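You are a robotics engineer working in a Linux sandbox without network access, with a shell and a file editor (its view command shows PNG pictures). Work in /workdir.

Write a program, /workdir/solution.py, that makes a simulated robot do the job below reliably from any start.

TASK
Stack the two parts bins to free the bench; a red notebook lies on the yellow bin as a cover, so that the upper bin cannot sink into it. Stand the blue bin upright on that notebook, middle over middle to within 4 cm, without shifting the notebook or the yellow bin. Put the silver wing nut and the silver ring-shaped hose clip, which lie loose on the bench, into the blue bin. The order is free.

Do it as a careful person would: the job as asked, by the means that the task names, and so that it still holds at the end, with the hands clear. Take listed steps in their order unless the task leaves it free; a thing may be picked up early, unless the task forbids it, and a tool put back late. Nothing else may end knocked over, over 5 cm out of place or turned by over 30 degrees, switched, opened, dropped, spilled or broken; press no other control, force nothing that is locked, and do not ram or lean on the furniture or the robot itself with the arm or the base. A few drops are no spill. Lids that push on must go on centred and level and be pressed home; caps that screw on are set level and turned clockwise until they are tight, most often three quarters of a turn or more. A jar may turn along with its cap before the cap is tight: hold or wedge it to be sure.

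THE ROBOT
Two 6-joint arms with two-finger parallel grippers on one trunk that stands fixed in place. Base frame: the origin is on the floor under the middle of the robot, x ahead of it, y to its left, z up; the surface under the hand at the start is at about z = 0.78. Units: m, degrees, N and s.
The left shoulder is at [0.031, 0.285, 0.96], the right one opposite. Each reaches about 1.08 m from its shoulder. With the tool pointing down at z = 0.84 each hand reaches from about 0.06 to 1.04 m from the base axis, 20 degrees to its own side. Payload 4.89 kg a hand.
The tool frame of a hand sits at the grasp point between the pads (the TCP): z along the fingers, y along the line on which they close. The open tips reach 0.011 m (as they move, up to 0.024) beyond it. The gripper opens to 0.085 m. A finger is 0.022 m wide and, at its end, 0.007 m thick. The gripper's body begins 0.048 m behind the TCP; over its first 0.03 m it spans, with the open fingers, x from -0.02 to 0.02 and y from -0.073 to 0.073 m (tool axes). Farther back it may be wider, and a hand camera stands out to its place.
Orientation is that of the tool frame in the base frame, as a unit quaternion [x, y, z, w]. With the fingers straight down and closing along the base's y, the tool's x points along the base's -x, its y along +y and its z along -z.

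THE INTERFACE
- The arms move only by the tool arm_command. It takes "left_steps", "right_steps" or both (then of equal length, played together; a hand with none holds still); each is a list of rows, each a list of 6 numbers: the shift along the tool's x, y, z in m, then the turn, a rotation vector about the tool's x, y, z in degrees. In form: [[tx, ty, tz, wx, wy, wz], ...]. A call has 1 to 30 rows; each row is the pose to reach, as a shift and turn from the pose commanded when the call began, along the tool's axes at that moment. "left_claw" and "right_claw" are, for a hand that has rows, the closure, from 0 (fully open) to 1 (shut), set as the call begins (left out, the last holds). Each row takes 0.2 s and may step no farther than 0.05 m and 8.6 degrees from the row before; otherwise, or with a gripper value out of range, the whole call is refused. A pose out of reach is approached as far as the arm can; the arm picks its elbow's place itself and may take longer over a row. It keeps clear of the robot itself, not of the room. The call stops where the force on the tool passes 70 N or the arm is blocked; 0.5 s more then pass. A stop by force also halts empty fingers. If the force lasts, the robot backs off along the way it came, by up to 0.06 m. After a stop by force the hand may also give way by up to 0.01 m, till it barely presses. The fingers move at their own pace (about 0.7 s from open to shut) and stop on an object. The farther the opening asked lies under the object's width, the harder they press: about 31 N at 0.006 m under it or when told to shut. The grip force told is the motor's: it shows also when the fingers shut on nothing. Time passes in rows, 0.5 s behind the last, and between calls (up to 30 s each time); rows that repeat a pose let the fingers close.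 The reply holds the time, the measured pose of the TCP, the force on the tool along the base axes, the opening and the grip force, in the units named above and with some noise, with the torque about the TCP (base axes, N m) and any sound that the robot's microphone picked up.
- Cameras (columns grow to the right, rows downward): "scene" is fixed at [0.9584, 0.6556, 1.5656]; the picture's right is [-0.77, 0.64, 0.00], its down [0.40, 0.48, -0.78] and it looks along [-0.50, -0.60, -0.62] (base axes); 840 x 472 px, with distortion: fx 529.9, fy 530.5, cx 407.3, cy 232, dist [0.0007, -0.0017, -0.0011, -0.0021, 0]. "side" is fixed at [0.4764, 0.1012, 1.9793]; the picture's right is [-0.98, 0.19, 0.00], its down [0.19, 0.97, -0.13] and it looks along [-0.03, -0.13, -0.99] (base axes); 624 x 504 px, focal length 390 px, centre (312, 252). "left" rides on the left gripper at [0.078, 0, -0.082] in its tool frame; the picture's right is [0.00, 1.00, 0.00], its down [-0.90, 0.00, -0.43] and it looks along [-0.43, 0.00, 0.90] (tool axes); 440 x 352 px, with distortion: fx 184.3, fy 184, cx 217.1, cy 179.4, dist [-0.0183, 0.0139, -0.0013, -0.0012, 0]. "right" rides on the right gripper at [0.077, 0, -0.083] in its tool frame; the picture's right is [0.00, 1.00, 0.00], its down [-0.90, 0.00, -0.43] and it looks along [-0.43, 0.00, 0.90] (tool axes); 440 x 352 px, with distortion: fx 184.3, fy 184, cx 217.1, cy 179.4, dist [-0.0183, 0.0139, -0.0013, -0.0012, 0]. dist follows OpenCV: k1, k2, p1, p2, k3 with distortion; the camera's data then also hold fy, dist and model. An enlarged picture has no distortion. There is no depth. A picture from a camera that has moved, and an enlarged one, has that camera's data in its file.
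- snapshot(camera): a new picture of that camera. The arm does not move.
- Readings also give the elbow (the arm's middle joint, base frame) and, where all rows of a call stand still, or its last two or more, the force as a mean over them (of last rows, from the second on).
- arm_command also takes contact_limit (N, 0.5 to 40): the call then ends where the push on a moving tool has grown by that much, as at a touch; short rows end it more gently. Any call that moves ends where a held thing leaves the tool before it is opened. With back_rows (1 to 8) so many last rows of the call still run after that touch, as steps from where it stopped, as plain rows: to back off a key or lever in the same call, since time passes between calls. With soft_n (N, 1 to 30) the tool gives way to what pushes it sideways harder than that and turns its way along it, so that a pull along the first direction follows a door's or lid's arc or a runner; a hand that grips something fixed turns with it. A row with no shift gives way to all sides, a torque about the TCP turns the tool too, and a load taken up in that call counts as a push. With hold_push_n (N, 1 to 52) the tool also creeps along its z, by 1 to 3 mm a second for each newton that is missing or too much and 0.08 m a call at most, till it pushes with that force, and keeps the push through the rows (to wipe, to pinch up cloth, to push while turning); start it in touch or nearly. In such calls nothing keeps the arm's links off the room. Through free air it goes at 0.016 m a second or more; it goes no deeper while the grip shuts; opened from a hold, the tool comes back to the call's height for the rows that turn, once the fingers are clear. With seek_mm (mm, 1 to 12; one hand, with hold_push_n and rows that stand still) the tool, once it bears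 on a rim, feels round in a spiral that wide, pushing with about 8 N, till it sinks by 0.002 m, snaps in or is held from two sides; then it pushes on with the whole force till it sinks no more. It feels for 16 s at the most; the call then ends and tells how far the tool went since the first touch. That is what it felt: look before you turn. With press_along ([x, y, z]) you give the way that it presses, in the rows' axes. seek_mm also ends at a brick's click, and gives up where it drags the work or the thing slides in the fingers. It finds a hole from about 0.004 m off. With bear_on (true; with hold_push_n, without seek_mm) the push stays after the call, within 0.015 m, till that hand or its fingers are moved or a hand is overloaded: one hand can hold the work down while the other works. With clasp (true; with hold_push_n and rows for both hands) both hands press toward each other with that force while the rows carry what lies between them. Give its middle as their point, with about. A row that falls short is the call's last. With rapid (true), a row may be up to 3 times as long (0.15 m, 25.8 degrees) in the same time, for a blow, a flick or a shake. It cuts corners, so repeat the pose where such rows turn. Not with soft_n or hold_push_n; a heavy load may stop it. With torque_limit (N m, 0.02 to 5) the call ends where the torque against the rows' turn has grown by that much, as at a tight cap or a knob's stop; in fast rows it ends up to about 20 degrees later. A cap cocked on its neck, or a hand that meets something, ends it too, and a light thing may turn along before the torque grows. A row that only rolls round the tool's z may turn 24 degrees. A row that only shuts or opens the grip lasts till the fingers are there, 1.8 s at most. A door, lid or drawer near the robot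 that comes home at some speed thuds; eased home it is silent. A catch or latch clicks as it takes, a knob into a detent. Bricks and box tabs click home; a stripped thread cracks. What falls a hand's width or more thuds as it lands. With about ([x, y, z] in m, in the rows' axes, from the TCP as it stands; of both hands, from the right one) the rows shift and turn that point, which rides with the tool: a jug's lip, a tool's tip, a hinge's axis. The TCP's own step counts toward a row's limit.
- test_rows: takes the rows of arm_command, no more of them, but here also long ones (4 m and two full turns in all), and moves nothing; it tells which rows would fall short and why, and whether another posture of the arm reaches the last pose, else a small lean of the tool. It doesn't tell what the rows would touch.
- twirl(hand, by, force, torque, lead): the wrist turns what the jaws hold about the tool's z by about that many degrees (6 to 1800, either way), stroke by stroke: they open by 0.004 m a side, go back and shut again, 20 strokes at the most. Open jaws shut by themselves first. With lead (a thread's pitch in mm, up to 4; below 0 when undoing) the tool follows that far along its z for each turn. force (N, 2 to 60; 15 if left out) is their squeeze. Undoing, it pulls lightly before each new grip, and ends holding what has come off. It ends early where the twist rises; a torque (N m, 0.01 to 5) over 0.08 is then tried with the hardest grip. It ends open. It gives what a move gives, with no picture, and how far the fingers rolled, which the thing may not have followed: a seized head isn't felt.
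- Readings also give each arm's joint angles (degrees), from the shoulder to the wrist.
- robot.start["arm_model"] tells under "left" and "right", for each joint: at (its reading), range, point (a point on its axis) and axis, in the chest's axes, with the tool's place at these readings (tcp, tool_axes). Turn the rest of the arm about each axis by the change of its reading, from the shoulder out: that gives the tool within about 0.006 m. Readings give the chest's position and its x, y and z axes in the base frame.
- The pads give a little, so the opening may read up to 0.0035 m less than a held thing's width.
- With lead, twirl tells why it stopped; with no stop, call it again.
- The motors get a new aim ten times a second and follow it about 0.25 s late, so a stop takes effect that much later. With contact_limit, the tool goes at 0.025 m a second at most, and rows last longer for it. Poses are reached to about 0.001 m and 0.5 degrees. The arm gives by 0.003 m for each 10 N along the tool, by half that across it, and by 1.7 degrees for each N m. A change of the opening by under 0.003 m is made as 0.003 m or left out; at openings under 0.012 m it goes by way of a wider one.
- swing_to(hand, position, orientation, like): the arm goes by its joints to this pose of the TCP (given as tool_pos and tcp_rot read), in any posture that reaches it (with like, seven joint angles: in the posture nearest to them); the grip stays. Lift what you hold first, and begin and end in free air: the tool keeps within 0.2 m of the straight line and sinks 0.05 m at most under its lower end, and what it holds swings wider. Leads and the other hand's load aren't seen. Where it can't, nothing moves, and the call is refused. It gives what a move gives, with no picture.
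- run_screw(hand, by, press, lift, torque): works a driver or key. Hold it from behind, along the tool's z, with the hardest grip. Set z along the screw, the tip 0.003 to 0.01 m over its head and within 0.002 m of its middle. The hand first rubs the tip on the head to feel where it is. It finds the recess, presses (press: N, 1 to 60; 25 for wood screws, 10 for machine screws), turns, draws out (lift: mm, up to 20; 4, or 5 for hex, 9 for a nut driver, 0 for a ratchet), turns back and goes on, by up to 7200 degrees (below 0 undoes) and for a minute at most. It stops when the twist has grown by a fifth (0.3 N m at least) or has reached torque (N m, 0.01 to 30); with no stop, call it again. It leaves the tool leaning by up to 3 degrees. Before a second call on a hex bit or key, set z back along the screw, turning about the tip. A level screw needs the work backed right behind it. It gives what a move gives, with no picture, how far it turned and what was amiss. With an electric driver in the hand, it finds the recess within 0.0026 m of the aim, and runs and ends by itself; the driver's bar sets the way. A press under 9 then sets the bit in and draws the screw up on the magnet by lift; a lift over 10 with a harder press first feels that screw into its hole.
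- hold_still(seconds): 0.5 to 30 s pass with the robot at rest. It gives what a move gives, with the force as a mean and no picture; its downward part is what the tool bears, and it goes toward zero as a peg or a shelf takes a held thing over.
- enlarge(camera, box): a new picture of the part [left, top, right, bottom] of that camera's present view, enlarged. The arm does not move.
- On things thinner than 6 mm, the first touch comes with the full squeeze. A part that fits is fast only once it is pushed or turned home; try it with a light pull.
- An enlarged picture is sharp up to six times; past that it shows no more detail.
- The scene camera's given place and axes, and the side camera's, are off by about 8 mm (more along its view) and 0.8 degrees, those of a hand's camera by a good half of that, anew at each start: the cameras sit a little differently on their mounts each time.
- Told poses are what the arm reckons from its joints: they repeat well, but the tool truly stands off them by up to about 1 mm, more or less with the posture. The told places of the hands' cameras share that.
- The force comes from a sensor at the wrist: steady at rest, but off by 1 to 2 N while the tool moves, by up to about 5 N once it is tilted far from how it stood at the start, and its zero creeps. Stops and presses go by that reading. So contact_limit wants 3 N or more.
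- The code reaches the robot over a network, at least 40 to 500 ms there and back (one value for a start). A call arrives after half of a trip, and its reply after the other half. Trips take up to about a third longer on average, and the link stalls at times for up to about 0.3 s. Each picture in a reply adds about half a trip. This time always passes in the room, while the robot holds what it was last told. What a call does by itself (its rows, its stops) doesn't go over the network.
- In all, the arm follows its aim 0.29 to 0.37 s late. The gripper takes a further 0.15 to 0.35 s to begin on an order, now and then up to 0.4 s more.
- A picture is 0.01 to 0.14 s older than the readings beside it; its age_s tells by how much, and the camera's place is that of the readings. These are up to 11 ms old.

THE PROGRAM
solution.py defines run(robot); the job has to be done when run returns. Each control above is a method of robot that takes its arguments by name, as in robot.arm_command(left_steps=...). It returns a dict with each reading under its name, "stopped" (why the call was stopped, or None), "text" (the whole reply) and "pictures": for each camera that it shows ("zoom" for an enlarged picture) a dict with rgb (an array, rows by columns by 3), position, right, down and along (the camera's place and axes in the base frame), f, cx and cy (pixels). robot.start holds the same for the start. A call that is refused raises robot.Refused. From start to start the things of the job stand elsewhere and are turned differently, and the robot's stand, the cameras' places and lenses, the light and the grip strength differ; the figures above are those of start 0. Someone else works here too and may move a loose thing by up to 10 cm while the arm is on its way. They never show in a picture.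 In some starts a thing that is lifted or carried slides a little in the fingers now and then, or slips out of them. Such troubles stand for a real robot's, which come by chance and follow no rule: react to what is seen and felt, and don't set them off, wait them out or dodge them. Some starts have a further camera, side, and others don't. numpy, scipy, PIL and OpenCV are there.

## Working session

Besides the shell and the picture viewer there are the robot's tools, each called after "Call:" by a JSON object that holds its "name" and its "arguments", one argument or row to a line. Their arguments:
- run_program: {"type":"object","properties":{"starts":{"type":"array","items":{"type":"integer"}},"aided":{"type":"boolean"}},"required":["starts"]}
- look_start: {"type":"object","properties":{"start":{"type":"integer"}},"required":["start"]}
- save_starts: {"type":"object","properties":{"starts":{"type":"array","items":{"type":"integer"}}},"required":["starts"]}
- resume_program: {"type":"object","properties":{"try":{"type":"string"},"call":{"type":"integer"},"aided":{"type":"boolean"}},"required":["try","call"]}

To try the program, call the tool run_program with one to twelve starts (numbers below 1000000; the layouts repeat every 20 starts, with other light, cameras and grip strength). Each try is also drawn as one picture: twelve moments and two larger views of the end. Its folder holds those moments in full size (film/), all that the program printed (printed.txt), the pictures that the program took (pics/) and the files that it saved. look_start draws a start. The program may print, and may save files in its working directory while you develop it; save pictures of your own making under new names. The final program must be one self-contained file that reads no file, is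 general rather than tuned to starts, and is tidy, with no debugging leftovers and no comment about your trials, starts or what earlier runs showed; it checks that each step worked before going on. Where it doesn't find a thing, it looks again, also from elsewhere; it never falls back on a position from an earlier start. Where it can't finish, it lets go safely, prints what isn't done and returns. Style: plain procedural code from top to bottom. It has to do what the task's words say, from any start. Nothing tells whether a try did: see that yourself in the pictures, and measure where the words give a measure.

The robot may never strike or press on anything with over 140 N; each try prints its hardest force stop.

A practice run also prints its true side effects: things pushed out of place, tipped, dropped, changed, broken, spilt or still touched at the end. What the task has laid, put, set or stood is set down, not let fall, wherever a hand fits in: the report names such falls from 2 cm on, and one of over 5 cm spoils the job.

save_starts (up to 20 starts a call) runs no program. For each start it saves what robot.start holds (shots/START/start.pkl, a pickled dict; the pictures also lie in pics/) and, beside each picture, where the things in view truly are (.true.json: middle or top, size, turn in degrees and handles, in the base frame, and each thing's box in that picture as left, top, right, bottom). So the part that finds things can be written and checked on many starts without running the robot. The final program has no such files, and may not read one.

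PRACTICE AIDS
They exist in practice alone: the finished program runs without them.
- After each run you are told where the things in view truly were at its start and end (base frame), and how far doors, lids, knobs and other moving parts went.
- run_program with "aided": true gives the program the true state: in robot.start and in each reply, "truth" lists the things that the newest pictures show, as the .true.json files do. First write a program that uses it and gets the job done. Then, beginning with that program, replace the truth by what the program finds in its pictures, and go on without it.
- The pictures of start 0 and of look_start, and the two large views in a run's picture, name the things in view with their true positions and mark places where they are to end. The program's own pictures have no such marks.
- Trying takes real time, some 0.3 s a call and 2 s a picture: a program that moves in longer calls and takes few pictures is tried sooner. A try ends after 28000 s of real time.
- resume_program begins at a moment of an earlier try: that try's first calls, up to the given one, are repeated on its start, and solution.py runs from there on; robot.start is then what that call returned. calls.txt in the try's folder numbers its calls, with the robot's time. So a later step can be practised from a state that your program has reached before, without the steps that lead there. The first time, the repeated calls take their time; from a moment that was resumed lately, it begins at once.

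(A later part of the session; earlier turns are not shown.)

View /tmp/m2.png

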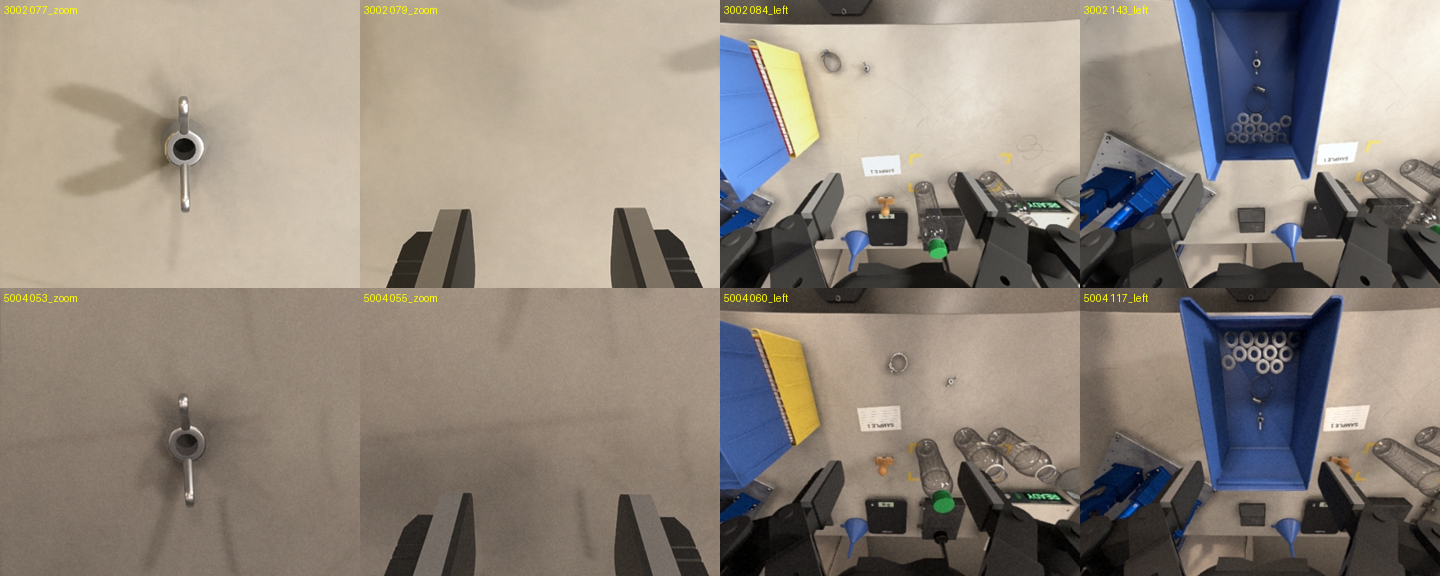

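Call:
{"name": "run_program", "arguments": {
  "starts": [11010,12011,13012,14013,15014,16015,17016,18017,19018,20019]
}}

```text
start 11010: the program ran to its end; ended at 206 s after 84 calls; force stops 0; side effects: none; picture: runs/027_start11010/film.png
truly, at the start (base frame, m): bin of washers middle [0.598, -0.501, 0.842], turned 70.0 degrees; notebook middle [0.63, 0.0, 0.911], turned -90.0 degrees; wing nut middle [0.567, 0.246, 0.79], turned 66.0 degrees; hose clip middle [0.655, 0.234, 0.786], turned 144.0 degrees; bolt middle [0.53, 0.039, 0.793], turned 90.0 degrees; bolt middle [0.551, 0.039, 0.793], turned -90.0 degrees; bin of fixture bolts middle [0.63, 0.0, 0.842], turned -90.0 degrees
truly, at the end (base frame, m): bin of washers middle [0.628, -0.001, 0.98], turned 90.0 degrees; notebook middle [0.63, 0.0, 0.911], turned -90.0 degrees; wing nut middle [0.588, 0.0, 0.931], turned 180.0 degrees; hose clip middle [0.644, -0.001, 0.928], turned -89.0 degrees
truly, parts that move: clamp lever turns from 0 (shut) to 75 (open) degrees: 0 at the start, 0 to 0 on the way, 0 at the end; front hold-down finger turns from 0 (shut) to 80 (open) degrees: 0 at the start, 0 to 0 on the way, 0 at the end; black star knob turns from 0 (shut) to 270 (open) degrees: 0 at the start, 0 to 0 on the way, 0 at the end
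Done: the blue bin stands on the notebook, with the wing nut and the hose clip in it.

start 12011: the program ran to its end; ended at 180 s after 80 calls; force stops 0; side effects: none; picture: runs/027_start12011/film.png
truly, at the start (base frame, m): bin of washers middle [0.601, -0.416, 0.842], turned -173.0 degrees; notebook middle [0.58, -0.05, 0.911], turned -90.0 degrees; wing nut middle [0.593, 0.372, 0.79], turned -107.0 degrees; hose clip middle [0.475, 0.481, 0.786], turned -58.0 degrees; washer middle [0.541, -0.324, 0.785], turned -68.0 degrees; washer middle [0.567, -0.321, 0.785], turned 58.0 degrees; washer middle [0.557, -0.344, 0.785], turned 156.0 degrees; washer middle [0.538, -0.36, 0.785], turned -48.0 degrees; washer middle [0.591, -0.318, 0.785], turned -111.0 degrees; bottle cap middle [0.85, 0.43, 1.0], turned -60.0 degrees; washer middle [0.581, -0.341, 0.785], turned -24.0 degrees; washer middle [0.608, -0.336, 0.785], turned -17.0 degrees; washer middle [0.621, -0.315, 0.785], turned 17.0 degrees; washer middle [0.599, -0.359, 0.785], turned 123.0 degrees
truly, at the end (base frame, m): bin of washers middle [0.582, -0.05, 0.98], turned -90.0 degrees; notebook middle [0.58, -0.05, 0.911], turned -90.0 degrees; wing nut middle [0.627, -0.05, 0.931], turned 180.0 degrees; hose clip middle [0.559, -0.049, 0.929], turned -94.0 degrees; bottle cap middle [0.85, 0.43, 1.0], turned -60.0 degrees; washer middle [0.518, -0.106, 0.923], turned 35.0 degrees; washer middle [0.483, -0.098, 0.923], turned 15.0 degrees
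truly, parts that move: clamp lever turns from 0 (shut) to 75 (open) degrees: 0 at the start, 0 to 0 on the way, 0 at the end; front hold-down finger turns from 0 (shut) to 80 (open) degrees: 0 at the start, 0 to 0 on the way, 0 at the end; black star knob turns from 0 (shut) to 270 (open) degrees: 0 at the start, 0 to 0 on the way, 0 at the end; front probe tip slides from 0 (shut) to 4 (open) mm: 3.2 at the start, 3.2 to 3.2 on the way, 3.2 at the end
Done: the blue bin stands on the notebook, with the wing nut and the hose clip in it.

start 13012: the program ran to its end; ended at 522 s after 217 calls; force stops 0; side effects: none; picture: runs/027_start13012/film.png
truly, at the start (base frame, m): bin of washers middle [0.646, -0.213, 0.842], turned -76.0 degrees; notebook middle [0.58, 0.0, 0.911], turned -90.0 degrees; wing nut middle [0.518, 0.154, 0.79], turned -158.0 degrees; hose clip middle [0.627, 0.197, 0.786], turned -133.0 degrees; washer middle [0.543, -0.207, 0.785], turned 114.0 degrees; washer middle [0.537, -0.183, 0.785], turned -89.0 degrees; washer middle [0.55, -0.236, 0.785], turned -13.0 degrees; washer middle [0.561, -0.19, 0.785], turned -126.0 degrees; washer middle [0.566, -0.216, 0.785], turned 81.0 degrees; washer middle [0.583, -0.199, 0.785], turned -23.0 degrees; washer middle [0.556, -0.259, 0.785], turned 155.0 degrees; washer middle [0.574, -0.242, 0.785], turned 73.0 degrees; washer middle [0.589, -0.223, 0.785], turned -139.0 degrees; washer middle [0.58, -0.266, 0.785], turned -106.0 degrees; washer middle [0.563, -0.284, 0.785], turned 30.0 degrees; washer middle [0.598, -0.283, 0.785], turned 50.0 degrees
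truly, at the end (base frame, m): bin of washers middle [0.585, -0.003, 0.98], turned -90.0 degrees; notebook middle [0.58, 0.0, 0.911], turned -90.0 degrees; wing nut middle [0.624, -0.004, 0.931], turned -21.0 degrees; hose clip middle [0.563, -0.015, 0.946], turned -90.0 degrees; bottle cap middle [0.85, 0.485, 1.0], turned -60.0 degrees; clamp lever middle [0.824, -0.445, 0.954], turned to 0.0 degrees (shut 0.0, open 75.0)
truly, parts that move: clamp lever turns from 0 (shut) to 75 (open) degrees: 0 at the start, 0 to 0 on the way, 0 at the end; front hold-down finger turns from 0 (shut) to 80 (open) degrees: 0 at the start, 0 to 0 on the way, 0 at the end; front probe tip slides from 0 (shut) to 4 (open) mm: 3.2 at the start, 3.2 to 3.2 on the way, 3.2 at the end; black star knob turns from 0 (shut) to 270 (open) degrees: 0 at the start, 0 to 0 on the way, 0 at the end; brass thumb screw turns from 0 (shut) to 360 (open) degrees: 0 at the start, 0 to 0 on the way, 0 at the end
Not done: the hose clip has not been seen lying in the blue bin.

start 14013: the program ran to its end; ended at 200 s after 84 calls; force stops 0; side effects: none; picture: runs/027_start14013/film.png
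truly, at the start (base frame, m): bin of washers middle [0.565, -0.42, 0.842], turned 115.0 degrees; notebook middle [0.63, 0.0, 0.911], turned -90.0 degrees; wing nut middle [0.707, 0.222, 0.79], turned -98.0 degrees; hose clip middle [0.505, 0.404, 0.786], turned 91.0 degrees; clamp lever middle [0.874, -0.445, 0.954], turned to 0.0 degrees (shut 0.0, open 75.0); washer middle [0.6, -0.343, 0.785], turned -120.0 degrees; washer middle [0.62, -0.356, 0.785], turned 84.0 degrees; washer middle [0.634, -0.335, 0.785], turned -140.0 degrees; washer middle [0.645, -0.359, 0.785], turned -14.0 degrees; washer middle [0.63, -0.379, 0.785], turned -96.0 degrees; washer middle [0.619, -0.4, 0.785], turned 51.0 degrees; washer middle [0.655, -0.381, 0.785], turned 177.0 degrees; washer middle [0.643, -0.402, 0.785], turned -89.0 degrees; washer middle [0.629, -0.422, 0.785], turned 168.0 degrees; washer middle [0.667, -0.408, 0.785], turned -55.0 degrees; washer middle [0.653, -0.428, 0.785], turned 64.0 degrees
truly, at the end (base frame, m): bin of washers middle [0.631, 0.003, 0.98], turned 90.0 degrees; notebook middle [0.63, 0.0, 0.911], turned -90.0 degrees; wing nut middle [0.59, 0.002, 0.931], turned -1.0 degrees; hose clip middle [0.648, 0.002, 0.928], turned -88.0 degrees
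truly, parts that move: clamp lever turns from 0 (shut) to 75 (open) degrees: 0 at the start, 0 to 0 on the way, 0 at the end; brass thumb screw turns from 0 (shut) to 360 (open) degrees: 0 at the start, 0 to 0 on the way, 0 at the end
Done: the blue bin stands on the notebook, with the wing nut and the hose clip in it.

start 15014: the program ran to its end; ended at 398 s after 154 calls; force stops 0; side effects: none; picture: runs/027_start15014/film.png
truly, at the start (base frame, m): bin of washers middle [0.665, -0.286, 0.842], turned 83.0 degrees; notebook middle [0.63, -0.05, 0.911], turned -90.0 degrees; wing nut middle [0.667, 0.127, 0.79], turned 21.0 degrees; hose clip middle [0.5, 0.25, 0.786], turned -155.0 degrees; bolt middle [0.551, -0.011, 0.793], turned -90.0 degrees; bolt middle [0.573, -0.011, 0.793], turned -90.0 degrees; bin of fixture bolts middle [0.63, -0.05, 0.842], turned -90.0 degrees; bolt middle [0.551, -0.071, 0.793], turned -90.0 degrees; bolt middle [0.573, -0.071, 0.793], turned 90.0 degrees
truly, at the end (base frame, m): bin of washers middle [0.63, -0.05, 0.98], turned 90.0 degrees; notebook middle [0.63, -0.05, 0.911], turned -90.0 degrees; wing nut middle [0.599, -0.05, 0.931], turned -10.0 degrees; hose clip middle [0.646, -0.049, 0.928], turned -108.0 degrees
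truly, parts that move: clamp lever turns from 0 (shut) to 75 (open) degrees: 0 at the start, 0 to 0 on the way, 0 at the end; black star knob turns from 0 (shut) to 270 (open) degrees: 0 at the start, 0 to 0 on the way, 0 at the end; front hold-down finger turns from 0 (shut) to 80 (open) degrees: 0 at the start, 0 to 0 on the way, 0 at the end; front probe tip slides from 0 (shut) to 4 (open) mm: 3.2 at the start, 3.2 to 3.2 on the way, 3.2 at the end
Done: the blue bin stands on the notebook, with the wing nut and the hose clip in it.

start 16015: the program ran to its end; ended at 173 s after 81 calls; force stops 0; side effects: none; picture: runs/027_start16015/film.png
truly, at the start (base frame, m): bin of washers middle [0.601, -0.349, 0.842], turned -48.0 degrees; notebook middle [0.58, 0.0, 0.911], turned -90.0 degrees; wing nut middle [0.574, 0.166, 0.79], turned 34.0 degrees; hose clip middle [0.467, 0.456, 0.786], turned 149.0 degrees; washer middle [0.515, -0.368, 0.785], turned -98.0 degrees; washer middle [0.539, -0.366, 0.785], turned 5.0 degrees; washer middle [0.491, -0.374, 0.785], turned -61.0 degrees; washer middle [0.555, -0.384, 0.785], turned -111.0 degrees; washer middle [0.531, -0.39, 0.785], turned 109.0 degrees; washer middle [0.507, -0.392, 0.785], turned 142.0 degrees; washer middle [0.551, -0.409, 0.785], turned 101.0 degrees; washer middle [0.527, -0.414, 0.785], turned 15.0 degrees; bin of fixture bolts middle [0.58, 0.0, 0.842], turned -90.0 degrees; bottle cap middle [0.916, 0.41, 1.0], turned -60.0 degrees; bolt middle [0.479, -0.021, 0.793], turned 90.0 degrees; washer middle [0.543, -0.432, 0.785], turned -177.0 degrees
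truly, at the end (base frame, m): bin of washers middle [0.589, 0.002, 0.98], turned -90.0 degrees; notebook middle [0.58, 0.0, 0.911], turned -90.0 degrees; wing nut middle [0.634, 0.001, 0.931], turned 1.0 degrees; hose clip middle [0.574, 0.001, 0.928], turned 79.0 degrees; clamp lever middle [0.824, -0.445, 0.954], turned to 0.0 degrees (shut 0.0, open 75.0)
truly, parts that move: clamp lever turns from 0 (shut) to 75 (open) degrees: 0 at the start, 0 to 0 on the way, 0 at the end; front hold-down finger turns from 0 (shut) to 80 (open) degrees: 0 at the start, 0 to 0 on the way, 0 at the end; front probe tip slides from 0 (shut) to 4 (open) mm: 3.2 at the start, 3.2 to 3.2 on the way, 3.2 at the end; black star knob turns from 0 (shut) to 270 (open) degrees: 0 at the start, 0 to 0 on the way, 0 at the end; brass thumb screw turns from 0 (shut) to 360 (open) degrees: 0 at the start, 0 to 0 on the way, 0 at the end
Done: the blue bin stands on the notebook, with the wing nut and the hose clip in it.

start 17016: the program ran to its end; ended at 195 s after 84 calls; force stops 0; side effects: none; picture: runs/027_start17016/film.png
truly, at the start (base frame, m): bin of washers middle [0.608, -0.333, 0.842], turned 24.0 degrees; notebook middle [0.58, 0.0, 0.911], turned -90.0 degrees; wing nut middle [0.507, 0.185, 0.79], turned 70.0 degrees; hose clip middle [0.588, 0.41, 0.786], turned -111.0 degrees; bin of fixture bolts middle [0.58, 0.0, 0.842], turned -90.0 degrees; bolt middle [0.479, -0.021, 0.793], turned 90.0 degrees; bolt middle [0.588, 0.039, 0.793], turned -90.0 degrees; bolt middle [0.48, 0.039, 0.793], turned 90.0 degrees; bolt middle [0.587, -0.021, 0.793], turned 90.0 degrees; washer middle [0.605, -0.397, 0.785], turned 77.0 degrees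; washer middle [0.627, -0.387, 0.785], turned -39.0 degrees; clamp lever middle [0.824, -0.445, 0.954], turned to 0.0 degrees (shut 0.0, open 75.0); bottle cap middle [0.85, 0.439, 1.0], turned -60.0 degrees; washer middle [0.685, -0.368, 0.785], turned 150.0 degrees; washer middle [0.6, -0.421, 0.785], turned -26.0 degrees; washer middle [0.625, -0.412, 0.785], turned -179.0 degrees
truly, at the end (base frame, m): bin of washers middle [0.575, 0.0, 0.98], turned 90.0 degrees; notebook middle [0.58, 0.0, 0.911], turned -90.0 degrees; wing nut middle [0.531, 0.0, 0.931], turned 1.0 degrees; hose clip middle [0.599, 0.0, 0.929], turned 95.0 degrees; bottle cap middle [0.85, 0.439, 1.0], turned -60.0 degrees; clamp lever middle [0.824, -0.445, 0.954], turned to 0.0 degrees (shut 0.0, open 75.0)
truly, parts that move: clamp lever turns from 0 (shut) to 75 (open) degrees: 0 at the start, 0 to 0 on the way, 0 at the end; front hold-down finger turns from 0 (shut) to 80 (open) degrees: 0 at the start, 0 to 0 on the way, 0 at the end; front probe tip slides from 0 (shut) to 4 (open) mm: 3.2 at the start, 3.2 to 3.2 on the way, 3.2 at the end; black star knob turns from 0 (shut) to 270 (open) degrees: 0 at the start, 0 to 0 on the way, 0 at the end
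Done: the blue bin stands on the notebook, with the wing nut and the hose clip in it.

start 18017: the program ran to its end; ended at 222 s after 83 calls; force stops 0; side effects: none; picture: runs/027_start18017/film.png
truly, at the start (base frame, m): bin of washers middle [0.607, -0.325, 0.842], turned 68.0 degrees; notebook middle [0.58, 0.05, 0.911], turned -90.0 degrees; wing nut middle [0.425, 0.364, 0.79], turned 59.0 degrees; hose clip middle [0.557, 0.326, 0.786], turned 7.0 degrees; clamp lever middle [0.824, -0.395, 0.954], turned to 0.0 degrees (shut 0.0, open 75.0); bin of fixture bolts middle [0.58, 0.05, 0.842], turned -90.0 degrees; bolt middle [0.501, 0.089, 0.793], turned -90.0 degrees; bolt middle [0.48, 0.089, 0.793], turned 90.0 degrees; washer middle [0.687, -0.297, 0.785], turned -167.0 degrees; washer middle [0.658, -0.351, 0.785], turned 5.0 degrees; washer middle [0.649, -0.373, 0.785], turned 121.0 degrees; washer middle [0.692, -0.321, 0.785], turned 38.0 degrees; washer middle [0.682, -0.344, 0.785], turned -143.0 degrees; black star knob middle [0.869, -0.377, 0.96], turned to 0.0 degrees (shut 0.0, open 270.0); washer middle [0.674, -0.37, 0.785], turned -136.0 degrees; bolt middle [0.501, 0.029, 0.793], turned -90.0 degrees
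truly, at the end (base frame, m): bin of washers middle [0.577, 0.048, 0.98], turned 90.0 degrees; notebook middle [0.58, 0.05, 0.911], turned -90.0 degrees; wing nut middle [0.541, 0.05, 0.931], turned 179.0 degrees; hose clip middle [0.596, 0.05, 0.928], turned -87.0 degrees
truly, parts that move: clamp lever turns from 0 (shut) to 75 (open) degrees: 0 at the start, 0 to 0 on the way, 0 at the end; black star knob turns from 0 (shut) to 270 (open) degrees: 0 at the start, 0 to 0 on the way, 0 at the end; front hold-down finger turns from 0 (shut) to 80 (open) degrees: 0 at the start, 0 to 0 on the way, 0 at the end; front probe tip slides from 0 (shut) to 4 (open) mm: 3.2 at the start, 3.2 to 3.2 on the way, 3.2 at the end; brass thumb screw turns from 0 (shut) to 360 (open) degrees: 0 at the start, 0 to 0 on the way, 0 at the end
Done: the blue bin stands on the notebook, with the wing nut and the hose clip in it.

start 19018: the program ran to its end; ended at 216 s after 84 calls; force stops 0; side effects: none; picture: runs/027_start19018/film.png
truly, at the start (base frame, m): bin of washers middle [0.519, -0.255, 0.842], turned 67.0 degrees; notebook middle [0.58, 0.0, 0.911], turned -90.0 degrees; wing nut middle [0.576, 0.209, 0.79], turned 83.0 degrees; hose clip middle [0.488, 0.302, 0.786], turned 106.0 degrees; bottle cap middle [0.85, 0.376, 1.0], turned -60.0 degrees; bolt middle [0.479, -0.021, 0.793], turned 90.0 degrees; bin of fixture bolts middle [0.58, 0.0, 0.842], turned -90.0 degrees; bolt middle [0.501, -0.021, 0.793], turned -90.0 degrees; bolt middle [0.501, 0.039, 0.793], turned -90.0 degrees
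truly, at the end (base frame, m): bin of washers middle [0.58, -0.002, 0.98], turned 90.0 degrees; notebook middle [0.58, 0.0, 0.911], turned -90.0 degrees; wing nut middle [0.538, -0.002, 0.931], turned 180.0 degrees; hose clip middle [0.594, -0.001, 0.928], turned -99.0 degrees; clamp lever middle [0.824, -0.445, 0.954], turned to 0.0 degrees (shut 0.0, open 75.0)
truly, parts that move: clamp lever turns from 0 (shut) to 75 (open) degrees: 0 at the start, 0 to 0 on the way, 0 at the end; front hold-down finger turns from 0 (shut) to 80 (open) degrees: 0 at the start, 0 to 0 on the way, 0 at the end; front probe tip slides from 0 (shut) to 4 (open) mm: 3.2 at the start, 3.2 to 3.2 on the way, 3.2 at the end; black star knob turns from 0 (shut) to 270 (open) degrees: 0 at the start, 0 to 0 on the way, 0 at the end
Done: the blue bin stands on the notebook, with the wing nut and the hose clip in it.

start 20019: the program ran to its end; ended at 243 s after 97 calls; force stops 0; side effects: none; picture: runs/027_start20019/film.png
truly, at the start (base frame, m): bin of washers middle [0.556, -0.385, 0.842], turned 130.0 degrees; notebook middle [0.58, 0.0, 0.911], turned -90.0 degrees; wing nut middle [0.506, 0.293, 0.79], turned -44.0 degrees; hose clip middle [0.521, 0.156, 0.786], turned 68.0 degrees; washer middle [0.569, -0.301, 0.785], turned -104.0 degrees
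truly, at the end (base frame, m): bin of washers middle [0.579, 0.001, 0.98], turned 90.0 degrees; notebook middle [0.58, 0.0, 0.911], turned -90.0 degrees; wing nut middle [0.54, 0.002, 0.931], turned -180.0 degrees; hose clip middle [0.6, 0.001, 0.928], turned -72.0 degrees; clamp lever middle [0.824, -0.445, 0.954], turned to 0.0 degrees (shut 0.0, open 75.0)
truly, parts that move: clamp lever turns from 0 (shut) to 75 (open) degrees: 0 at the start, 0 to 0 on the way, 0 at the end; front hold-down finger turns from 0 (shut) to 80 (open) degrees: 0 at the start, 0 to 0 on the way, 0 at the end; front probe tip slides from 0 (shut) to 4 (open) mm: 3.2 at the start, 3.2 to 3.2 on the way, 3.2 at the end; black star knob turns from 0 (shut) to 270 (open) degrees: 0 at the start, 0 to 0 on the way, 0 at the end; brass thumb screw turns from 0 (shut) to 360 (open) degrees: 0 at the start, 0 to 0 on the way, 0 at the end
Done: the blue bin stands on the notebook, with the wing nut and the hose clip in it.
```

View /workdir/runs/027_start13012/film.png

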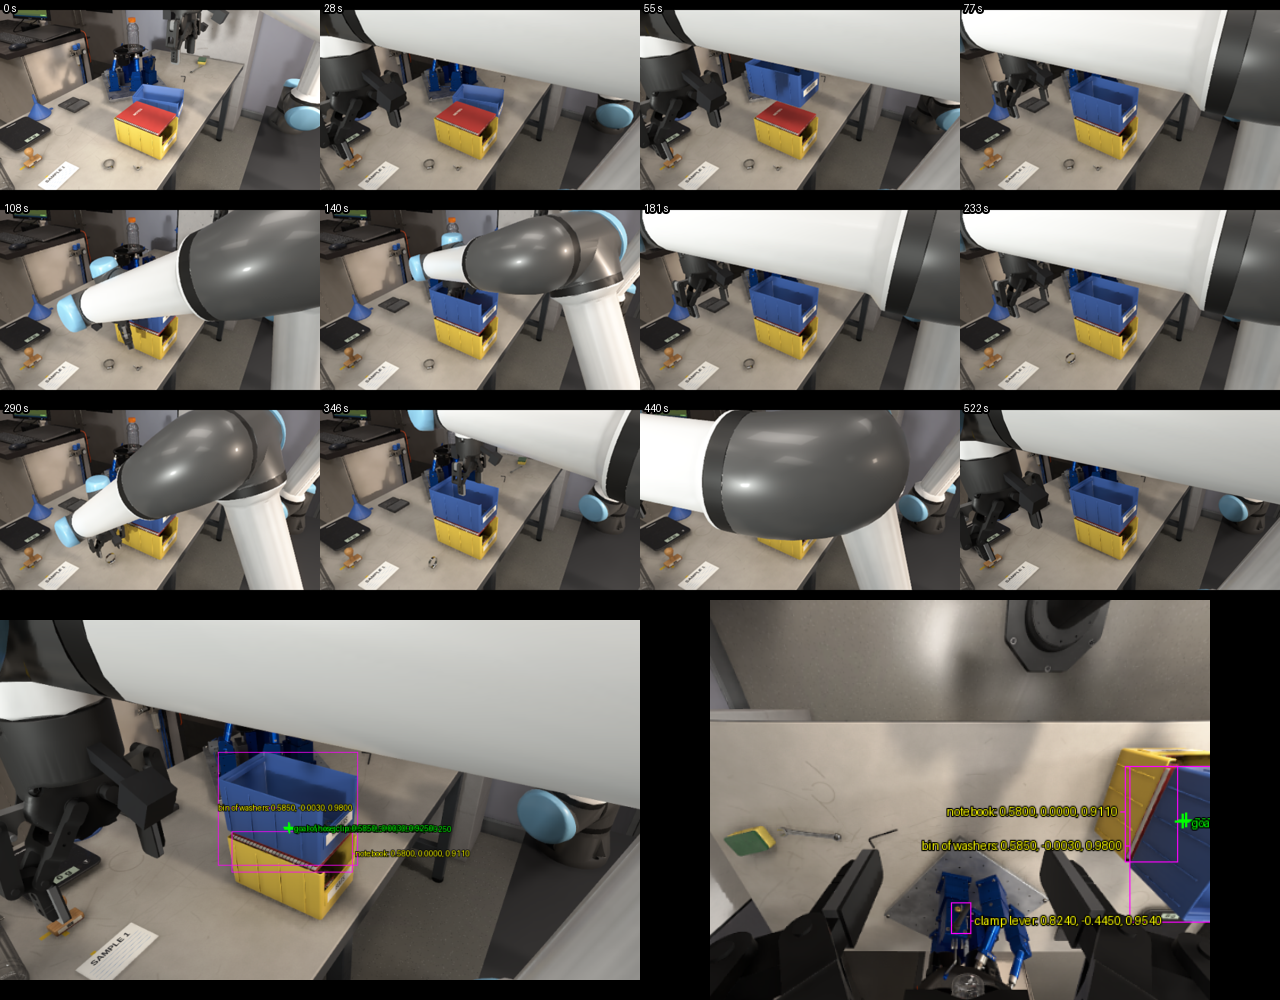

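```bash
cd /workdir && for s in 13012 15014 20019; do echo == $s; awk '{printf "%s:%s:%s ", $1,$2,substr($4,1,3)}' runs/027_start$s/calls.txt; echo; ls runs/027_start$s/pics | grep png | sed 's/.png//' | tr '\n' ' '; echo; done
```

```text
== 13012
1:3.2:arm 2:5.3:arm 3:5.7:sna 4:8.9:arm 5:12.7:arm 6:13.2:sna 7:17.5:arm 8:21.1:arm 9:21.5:sna 10:23.9:arm 11:24.4:sna 12:28.0:arm 13:34.6:arm 14:35.0:sna 15:37.2:arm 16:38.9:arm 17:43.0:arm 18:45.2:arm 19:46.9:arm 20:48.6:arm 21:52.6:arm 22:55.5:arm 23:61.4:arm 24:63.6:arm 25:65.7:arm 26:69.1:arm 27:73.0:arm 28:73.4:sna 29:77.1:arm 30:77.5:sna 31:78.2:enl 32:81.4:enl 33:82.4:enl 34:88.5:enl 35:92.6:enl 36:100.1:arm 37:107.6:arm 38:108.1:enl 39:112.6:arm 40:113.0:enl 41:115.3:arm 42:117.3:arm 43:119.3:arm 44:120.8:arm 45:122.2:arm 46:128.3:arm 47:131.5:arm 48:134.2:arm 49:134.6:sna 50:136.7:arm 51:140.5:arm 52:141.9:arm 53:143.7:arm 54:146.4:arm 55:148.5:arm 56:149.0:sna 57:149.7:enl 58:153.0:arm 59:160.6:arm 60:161.0:enl 61:165.5:arm 62:165.9:enl 63:168.2:arm 64:170.2:arm 65:172.9:arm 66:174.5:arm 67:176.0:arm 68:178.8:arm 69:181.0:arm 70:181.5:sna 71:182.3:enl 72:185.3:enl 73:186.4:enl 74:191.7:enl 75:197.3:enl 76:200.7:arm 77:208.2:arm 78:208.7:enl 79:213.1:arm 80:213.5:enl 81:215.9:arm 82:217.9:arm 83:220.7:arm 84:222.1:arm 85:224.8:arm 86:227.2:arm 87:228.6:arm 88:230.2:arm 89:232.1:arm 90:232.6:sna 91:233.3:enl 92:235.7:enl 93:236.3:enl 94:240.8:enl 95:245.5:enl 96:248.7:arm 97:249.1:sna 98:249.9:enl 99:260.2:enl 100:264.5:arm 101:264.9:sna 102:265.7:enl 103:267.9:enl 104:268.6:enl 105:272.0:enl 106:274.3:enl 107:277.1:arm 108:284.7:arm 109:285.1:enl 110:289.7:arm 111:290.1:enl 112:292.5:arm 113:294.5:arm 114:296.7:arm 115:298.2:arm 116:299.5:arm 117:301.3:arm 118:302.8:arm 119:304.2:arm 120:306.2:arm 121:310.1:arm 122:312.0:arm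 123:312.4:sna 124:313.1:enl 125:315.6:enl 126:316.2:enl 127:320.2:enl 128:327.7:arm 129:328.1:sna 130:328.8:enl 131:338.4:enl 132:342.5:arm 133:342.9:sna 134:343.7:enl 135:345.7:enl 136:346.3:enl 137:349.7:enl 138:352.7:enl 139:355.5:arm 140:363.2:arm 141:363.6:enl 142:368.1:arm 143:368.6:enl 144:371.1:arm 145:373.1:arm 146:375.1:arm 147:376.6:arm 148:378.0:arm 149:381.2:arm 150:383.9:arm 151:384.4:sna 152:386.5:arm 153:389.4:arm 154:390.9:arm 155:392.5:arm 156:394.9:arm 157:396.4:arm 158:396.8:sna 159:397.6:enl 160:400.9:arm 161:401.3:sna 162:402.1:enl 163:404.8:enl 164:405.5:enl 165:408.4:enl 166:415.4:arm 167:415.9:sna 168:416.6:enl 169:426.1:enl 170:429.6:arm 171:430.1:sna 172:430.7:enl 173:432.1:enl 174:432.8:enl 175:435.6:enl 176:439.5:arm 177:440.0:sna 178:440.8:enl 179:442.4:enl 180:443.0:enl 181:446.8:enl 182:453.1:arm 183:453.5:sna 184:454.3:enl 185:456.6:enl 186:458.6:enl 187:459.9:enl 188:465.6:enl 189:469.5:arm 190:469.9:sna 191:470.7:enl 192:471.3:enl 193:472.0:enl 194:472.6:enl 195:474.5:arm 196:476.8:arm 197:477.3:sna 198:478.1:enl 199:479.8:enl 200:483.7:enl 201:486.1:enl 202:488.8:arm 203:489.1:sna 204:489.9:enl 205:490.5:enl 206:492.0:enl 207:492.7:enl 208:497.3:arm 209:500.3:arm 210:500.7:sna 211:501.6:enl 212:504.2:enl 213:504.9:enl 214:507.8:enl 215:516.6:arm 216:517.0:sna 217:521.7:arm 
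000_left 000_right 000_scene 000_side 004_right 008_left 012_right 014_right 019_right 038_left 041_left 042_zoom 043_zoom 044_zoom 046_zoom 048_zoom 053_zoom 055_zoom 067_left 076_left 077_zoom 081_zoom 083_zoom 093_left 094_zoom 095_zoom 096_zoom 097_zoom 099_zoom 103_zoom 105_zoom 116_left 118_zoom 119_zoom 120_zoom 121_zoom 122_zoom 125_left 126_zoom 127_zoom 130_left 131_zoom 132_zoom 133_zoom 134_zoom 135_zoom 139_zoom 142_zoom 155_left 156_zoom 157_zoom 158_zoom 159_zoom 162_left 163_zoom 164_zoom 166_left 167_zoom 168_zoom 170_zoom 171_zoom 172_zoom 175_zoom 178_zoom 186_left 194_left 195_zoom 197_left 198_zoom 199_zoom 200_zoom 201_zoom 204_left 205_zoom 206_zoom 208_left 209_zoom 210_zoom 211_zoom 212_zoom 215_left 216_zoom 217_zoom 218_zoom 219_zoom 221_left 222_zoom 223_zoom 224_zoom 225_zoom 226_zoom 229_left 230_zoom 231_zoom 232_zoom 233_zoom 236_right 237_zoom 238_zoom 239_zoom 240_zoom 242_right 243_zoom 244_zoom 246_zoom 247_zoom 250_left 251_zoom 252_zoom 253_zoom 254_zoom 257_left 
== 15014
1:3.1:arm 2:5.1:arm 3:5.3:sna 4:8.0:arm 5:12.0:arm 6:12.1:sna 7:16.5:arm 8:18.9:arm 9:19.1:sna 10:21.4:arm 11:21.6:sna 12:23.6:arm 13:30.1:arm 14:30.2:sna 15:32.0:arm 16:33.5:arm 17:37.3:arm 18:39.3:arm 19:40.7:arm 20:42.1:arm 21:46.3:arm 22:48.9:arm 23:54.1:arm 24:56.0:arm 25:57.8:arm 26:60.8:arm 27:64.7:arm 28:64.8:sna 29:68.3:arm 30:68.5:sna 31:68.8:enl 32:77.4:enl 33:81.8:enl 34:88.4:enl 35:92.8:enl 36:95.9:arm 37:103.3:arm 38:103.4:enl 39:107.6:arm 40:107.7:enl 41:110.0:arm 42:111.8:arm 43:113.5:arm 44:114.7:arm 45:115.9:arm 46:120.2:arm 47:124.2:arm 48:125.4:arm 49:127.8:arm 50:131.8:arm 51:135.6:arm 52:135.7:sna 53:136.1:enl 54:144.7:enl 55:148.3:enl 56:155.6:enl 57:160.2:enl 58:160.7:enl 59:161.5:enl 60:164.2:arm 61:164.3:sna 62:164.7:enl 63:165.8:enl 64:168.4:enl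 65:170.3:enl 66:172.4:enl 67:173.2:enl 68:177.2:arm 69:177.3:sna 70:177.7:enl 71:179.3:enl 72:180.1:enl 73:182.6:enl 74:186.0:enl 75:186.8:enl 76:190.8:arm 77:198.2:arm 78:198.3:enl 79:200.3:arm 80:202.5:arm 81:202.6:sna 82:203.0:enl 83:211.4:enl 84:214.1:enl 85:219.8:enl 86:224.1:enl 87:226.9:arm 88:234.2:arm 89:234.3:enl 90:238.5:arm 91:238.7:enl 92:240.6:arm 93:242.4:arm 94:244.1:arm 95:245.4:arm 96:249.0:arm 97:252.6:arm 98:255.7:arm 99:258.1:arm 100:258.2:sna 101:260.0:arm 102:263.5:arm 103:264.8:arm 104:266.4:arm 105:268.9:arm 106:272.7:arm 107:276.6:arm 108:276.7:sna 109:277.1:enl 110:281.0:arm 111:288.4:arm 112:288.6:enl 113:292.6:arm 114:292.8:enl 115:294.7:arm 116:296.5:arm 117:299.0:arm 118:300.2:arm 119:303.3:arm 120:304.6:arm 121:307.0:arm 122:311.8:arm 123:312.0:sna 124:312.3:enl 125:319.3:enl 126:321.9:enl 127:327.7:enl 128:332.5:enl 129:336.5:arm 130:343.9:arm 131:344.0:enl 132:348.1:arm 133:348.3:enl 134:350.2:arm 135:352.0:arm 136:354.5:arm 137:355.8:arm 138:361.0:arm 139:366.2:arm 140:369.2:arm 141:371.7:arm 142:371.8:sna 143:374.2:arm 144:377.8:arm 145:379.0:arm 146:380.7:arm 147:383.1:arm 148:386.9:arm 149:390.8:arm 150:390.9:sna 151:391.3:enl 152:392.6:arm 153:392.8:sna 154:397.6:arm 
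000_left 000_right 000_scene 000_side 004_right 008_left 012_right 014_right 018_right 036_left 039_left 040_zoom 041_zoom 043_zoom 044_zoom 046_zoom 051_zoom 053_zoom 069_left 070_zoom 071_zoom 073_zoom 074_zoom 076_zoom 077_zoom 078_zoom 081_left 082_zoom 083_zoom 084_zoom 085_zoom 086_zoom 087_zoom 090_left 091_zoom 092_zoom 093_zoom 094_zoom 096_zoom 097_zoom 101_zoom 104_left 105_zoom 106_zoom 108_zoom 109_zoom 110_zoom 114_zoom 117_zoom 127_left 136_left 137_zoom 141_zoom 143_zoom 153_left 154_zoom 156_zoom 157_zoom 158_zoom 159_zoom 163_zoom 165_zoom 176_left 185_left 186_zoom 188_left 
== 20019
1:2.9:arm 2:4.7:arm 3:4.9:sna 4:7.7:arm 5:11.3:arm 6:11.5:sna 7:15.4:arm 8:18.8:arm 9:18.9:sna 10:22.7:arm 11:22.9:sna 12:24.9:arm 13:31.4:arm 14:31.7:sna 15:33.2:arm 16:34.6:arm 17:38.4:arm 18:40.4:arm 19:41.9:arm 20:43.3:arm 21:47.1:arm 22:52.0:arm 23:57.8:arm 24:59.4:arm 25:61.2:arm 26:65.2:arm 27:68.8:arm 28:69.0:sna 29:72.7:arm 30:72.9:sna 31:73.2:enl 32:80.3:enl 33:82.4:enl 34:88.8:enl 35:91.7:enl 36:95.4:arm 37:102.7:arm 38:102.9:enl 39:107.0:arm 40:107.2:enl 41:108.7:arm 42:110.6:arm 43:113.0:arm 44:113.2:sna 45:113.6:enl 46:120.4:enl 47:121.8:enl 48:127.5:enl 49:130.3:enl 50:133.9:arm 51:141.2:arm 52:141.4:enl 53:145.6:arm 54:145.8:enl 55:147.7:arm 56:149.5:arm 57:151.3:arm 58:152.6:arm 59:157.8:arm 60:160.8:arm 61:163.2:arm 62:163.4:sna 63:165.2:arm 64:168.7:arm 65:169.9:arm 66:171.3:arm 67:173.7:arm 68:177.7:arm 69:181.8:arm 70:181.9:sna 71:182.5:enl 72:186.4:arm 73:193.8:arm 74:194.1:enl 75:198.2:arm 76:198.3:enl 77:200.2:arm 78:202.1:arm 79:203.9:arm 80:205.1:arm 81:206.3:arm 82:211.9:arm 83:214.9:arm 84:217.3:arm 85:217.5:sna 86:219.2:arm 87:222.9:arm 88:224.1:arm 89:225.7:arm 90:228.1:arm 91:232.1:arm 92:236.1:arm 93:236.3:sna 94:236.7:enl 95:238.1:arm 96:238.3:sna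 97:242.7:arm 
000_left 000_right 000_scene 000_side 003_right 007_left 011_right 014_right 018_right 036_left 039_left 040_zoom 041_zoom 043_zoom 044_zoom 046_zoom 051_zoom 053_zoom 058_left 059_zoom 060_zoom 062_zoom 063_zoom 065_zoom 069_zoom 071_zoom 081_left 091_left 092_zoom 096_zoom 098_zoom 109_left 118_left 119_zoom 121_left 
```

```bash
cd /workdir && python3 - <<'E'
from PIL import Image, ImageDraw
items=[("13012",n) for n in "083_zoom 105_zoom 135_zoom 142_zoom 178_zoom 186_left 194_left 195_zoom 204_left 205_zoom 206_zoom 257_left".split()]
W,H=400,320
im=Image.new("RGB",(W*4,H*3))
for i,(s,n) in enumerate(items):
    p=Image.open(f"runs/027_start{s}/pics/{n}.png").convert("RGB").resize((W,H))
    ImageDraw.Draw(p).text((4,4),s+" "+n,fill=(255,255,0))
    im.paste(p,((i%4)*W,(i//4)*H))
im.save("/tmp/m3.png")
E
```

```text
(no output)
```

View /tmp/m3.png

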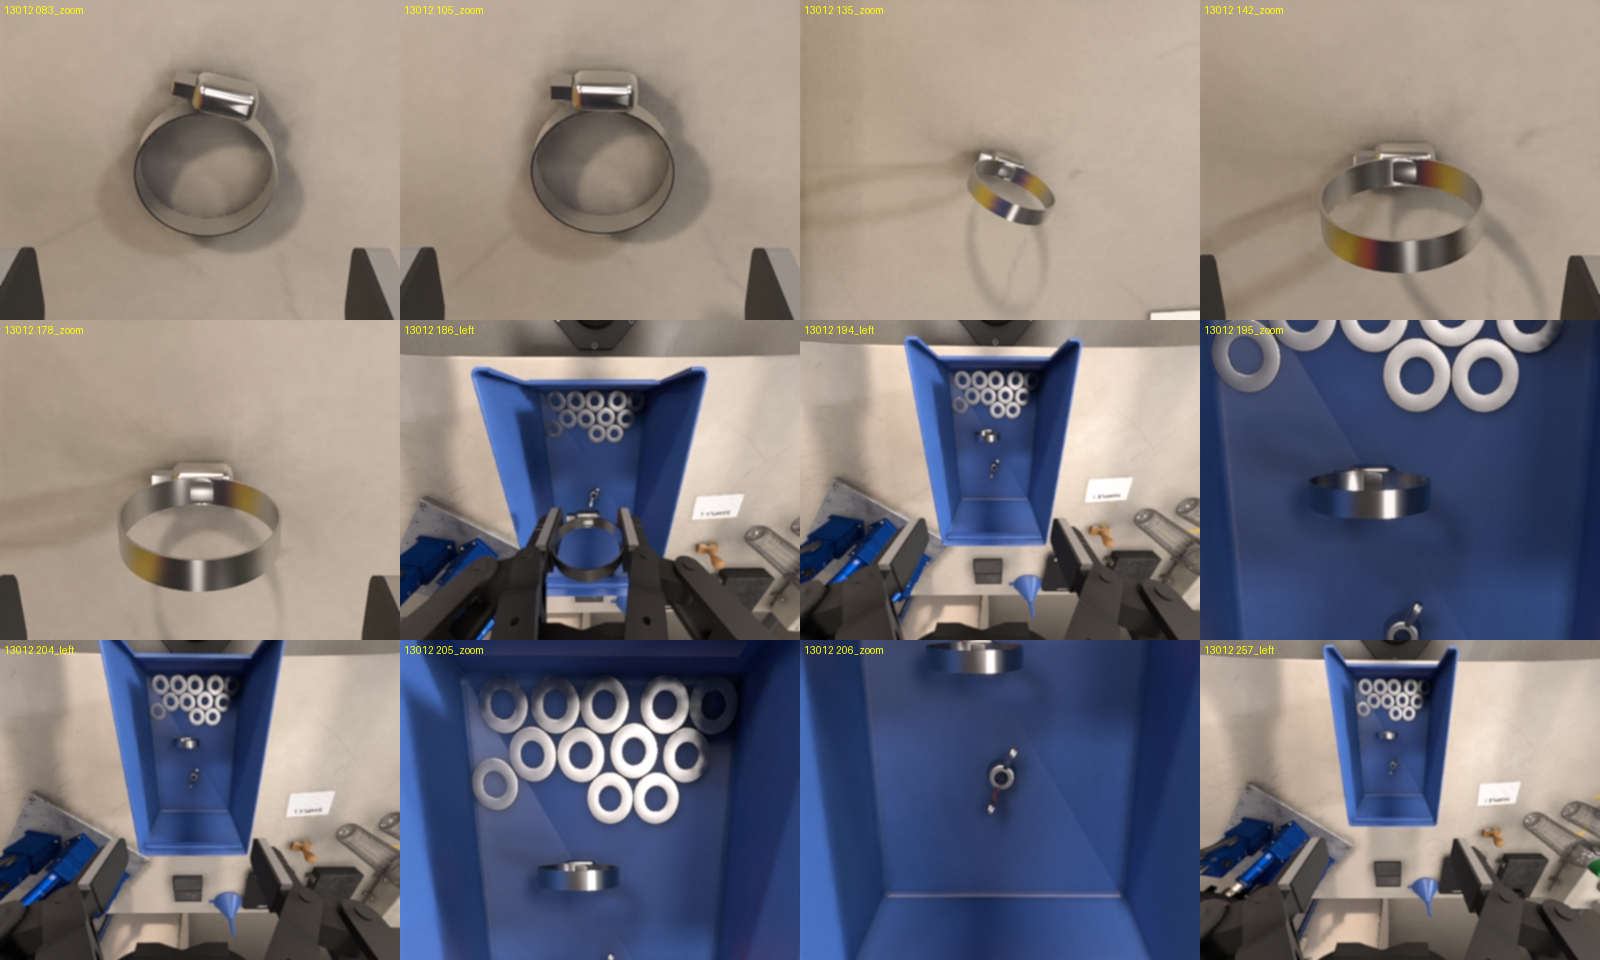

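```bash
cd /workdir && ls dev && wc -l dev/p*.py && cat dev/build.sh && cat dev/p0_head.py
```

```text
S.pkl
aided.py
ba.py
base.py
build.sh
c1.pkl
c1.txt
c2.pkl
c2.txt
clipset.pkl
data.py
feat.pkl
final.py
logs.sh
m.png
m2.png
mont.py
nutset.pkl
p0_head.py
p1_motion.py
p2_vision.py
p3_parts.py
p4_job.py
p4_old.py
rect.py
sc0.png
sc1.png
sc2.png
sc3.png
shim.py
sum.sh
summ.py
t1.py
t10.py
t11.py
t12.py
t13.py
t14.py
t15.py
t16.py
t17.py
t18.py
t19.py
t2.py
t20.py
t21.py
t22.py
t23.py
t24.py
t25.py
t26.py
t27.py
t28.py
t29.py
t3.py
t30.py
t31.py
t32.py
t33.py
t34.py
t35.py
t36.py
t37.py
t38.py
t39.py
t4.py
t40.py
t41.py
t42.py
t43.py
t44.py
t5.py
t6.py
t7.py
t8.py
t9.py
vis.py
x_drop.py
x_probe.py
x_resume.py
  160 dev/p0_head.py
   92 dev/p1_motion.py
  232 dev/p2_vision.py
  197 dev/p3_parts.py
  408 dev/p4_job.py
  361 dev/p4_old.py
 1450 total
#!/bin/bash
cd /workdir/dev
cat p0_head.py p1_motion.py p2_vision.py p3_parts.py p4_job.py > final.py
if [ "$1" = final ]; then cp final.py ../solution.py; else cat final.py shim.py $1 > ../solution.py; fi
python3 -m py_compile ../solution.py && rm -rf ../__pycache__ && wc -l final.py
"""Stand the blue bin on the notebook that covers the yellow bin, then put the wing nut and the hose clip into it.

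Lengths are in m, angles in degrees, positions in the base frame.  The place of a thing is (x, y, z of its foot, yaw).
A hand's attitude is (yaw, pitch): at (0, 0) the fingers point down and the camera is on the robot's side; a negative
pitch leans the wrist toward the camera's side.  Everything is found with the two hand cameras.
"""
import cv2
import numpy as np
from scipy import ndimage
from scipy.optimize import least_squares
from scipy.spatial.transform import Rotation

UP = np.array([0.0, 0.0, 1.0])
FINGERS_DOWN = Rotation.from_quat([0, 1, 0, 0])
SIDE = {"left": 1, "right": -1}
OTHER = {"left": "right", "right": "left"}
ARM_BASE = {hand: np.array([0.06, 0.42 * side, 0.96]) for hand, side in SIDE.items()}
PARKED = {hand: np.array([0.45, 0.45 * side, 1.2]) for hand, side in SIDE.items()}
CAMERA_PLACE = np.array([0.077, 0.0, -0.082])
OPEN = 0.085
WRIST_RANGE = 165

BENCH = 0.78
BIN_HALF = np.array([0.075, 0.1175])
BIN_HEIGHT = 0.125
BIN_FRONT = 0.065
BIN_FLOOR = 0.004
BOOK_HALF = np.array([0.075, 0.105])
BOOK_TOP = BENCH + BIN_HEIGHT + 0.013
STACK_TOP = BOOK_TOP + BIN_HEIGHT
TRAVEL_HEIGHT = STACK_TOP + 0.055
WALL_OPENING = 0.05
WALL_GRIP = np.array([BIN_HALF[0] - 0.0015, -0.015, BIN_HEIGHT - 0.04])
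BIN_SAG = 0.115
SPOTS = {"wing nut": 0.042, "hose clip": -0.02}
ATTEMPTS = 20

readings = {}
mounts = {}


# ---------------------------------------------------------------- geometry

def unit(angle):
    return np.array([np.cos(np.radians(angle)), np.sin(np.radians(angle)), 0.0])


def heading(vector):
    return np.degrees(np.arctan2(vector[1], vector[0]))


def wrap(angle, about=0.0, period=360.0):
    return about + (angle - about + period / 2) % period - period / 2


def at_height(point, z):
    return np.array([point[0], point[1], z])


def on_level(place, z):
    return np.array([place[0], place[1], z, place[3]])


def apart(a, b):
    return float(np.hypot(a[0] - b[0], a[1] - b[1]))


def placed(points, place):
    """Points of a thing's own frame in the base frame."""
    return points @ np.array([unit(place[3]), unit(place[3] + 90), UP]) + place[:3]


def local(points, place):
    """Points of the base frame in a thing's own frame."""
    return (points - place[:3]) @ np.array([unit(place[3]), unit(place[3] + 90), UP]).T


def disc(radius, z, count=16):
    return np.array([radius * unit(angle) + z * UP for angle in np.arange(count) * 360 / count])


def block(xs, ys, zs):
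    return np.array([[x, y, z] for x in xs for y in ys for z in zs])


def gap_to(points, box):
    """Each point's distance from a box that stands on the bench, given as (place, half sizes, top); negative inside."""
    place, half, top = box
    beyond = np.c_[np.abs(local(points, place)[:, :2]) - half, points[:, 2] - top]
    return np.linalg.norm(np.maximum(beyond, 0), axis=1) + np.minimum(beyond.max(1), 0)


# ---------------------------------------------------------------- the arm and the hand

def attitude(yaw, pitch=0.0, roll=0.0):
    return Rotation.from_euler("ZYX", [yaw, pitch, roll], degrees=True) * FINGERS_DOWN


def tool_pose(hand):
    return np.array(readings[hand + "_tool_pos"], float), Rotation.from_quat(readings[hand + "_tcp_rot"])


def grip_width(hand):
    return readings[hand + "_grip_width"]


def neutral_yaw(hand, point):
    """The yaw in the middle of the wrist's range when the hand is at the point."""
    aside = np.degrees(np.arcsin(0.127 / apart(point, ARM_BASE[hand])))
    return heading(point - ARM_BASE[hand]) + SIDE[hand] * aside


def wrist_twist(hand, point, yaw):
    return abs(wrap(yaw - neutral_yaw(hand, point)))


def wrist_joints(hand, point, turn):
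    """The three corners of the wrist, from the hand to the end of the forearm."""
    along = turn.apply(UP)
    first = point - 0.242 * along
    across = unit(neutral_yaw(hand, first) + 90)
    ahead = np.cross(along, across)
    second = first - 0.1 * ahead / np.linalg.norm(ahead)
    return np.array([first, second, second + 0.127 * SIDE[hand] * across])


def in_reach(hand, point, turn):
    return np.linalg.norm(wrist_joints(hand, point, turn)[2] - ARM_BASE[hand]) < 0.797


def finger_reach(opening):
    """How far the finger tips stand beyond the TCP."""
    return 0.024 - 8.7 * (opening / 2 - 0.004) ** 2


def hand_blocks(opening):
    """The gripper as convex blocks in the tool frame: pads, finger links with knuckles, and palm."""
    tip, half = finger_reach(opening), opening / 2
    knuckle = 0.064 + 0.13 * opening
    outlines = [(0.011, [(half, tip), (half + 0.008, tip), (half + 0.015, tip - 0.015), (half + 0.015, tip - 0.038),
                         (half, tip - 0.038)]),
                (0.018, [(half + 0.004, tip - 0.035), (half + 0.033, tip - 0.035), (knuckle, -0.055), (knuckle, -0.09),
                         (0.008, -0.07), (0.008, -0.052)]),
                (0.036, [(0.0, -0.066), (0.03, -0.066), (0.04, -0.085), (0.0, -0.085)])]
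    return [np.array([[x, side * y, z] for x in (-depth, depth) for y, z in outline])
            for depth, outline in outlines for side in (1, -1)]


def hand_surface(opening):
    """Points on the gripper, its camera and the wrist's barrel, in the tool frame."""
    camera = block(np.linspace(-0.06, 0.103, 7), (-0.022, 0.022), (-0.07, -0.122))
    return np.vstack(hand_blocks(opening) + [camera] + [disc(0.042, z) for z in (-0.075, -0.13, -0.18, -0.24)])


def clearance(hand, point, turn, surface, boxes):
    """The least gap between the hand or wrist and any of the boxes."""
    points, joints = turn.apply(surface) + point, wrist_joints(hand, point, turn)
    return min(min(gap_to(points, box).min(), gap_to(joints, box).min() - 0.06) for box in boxes)
```

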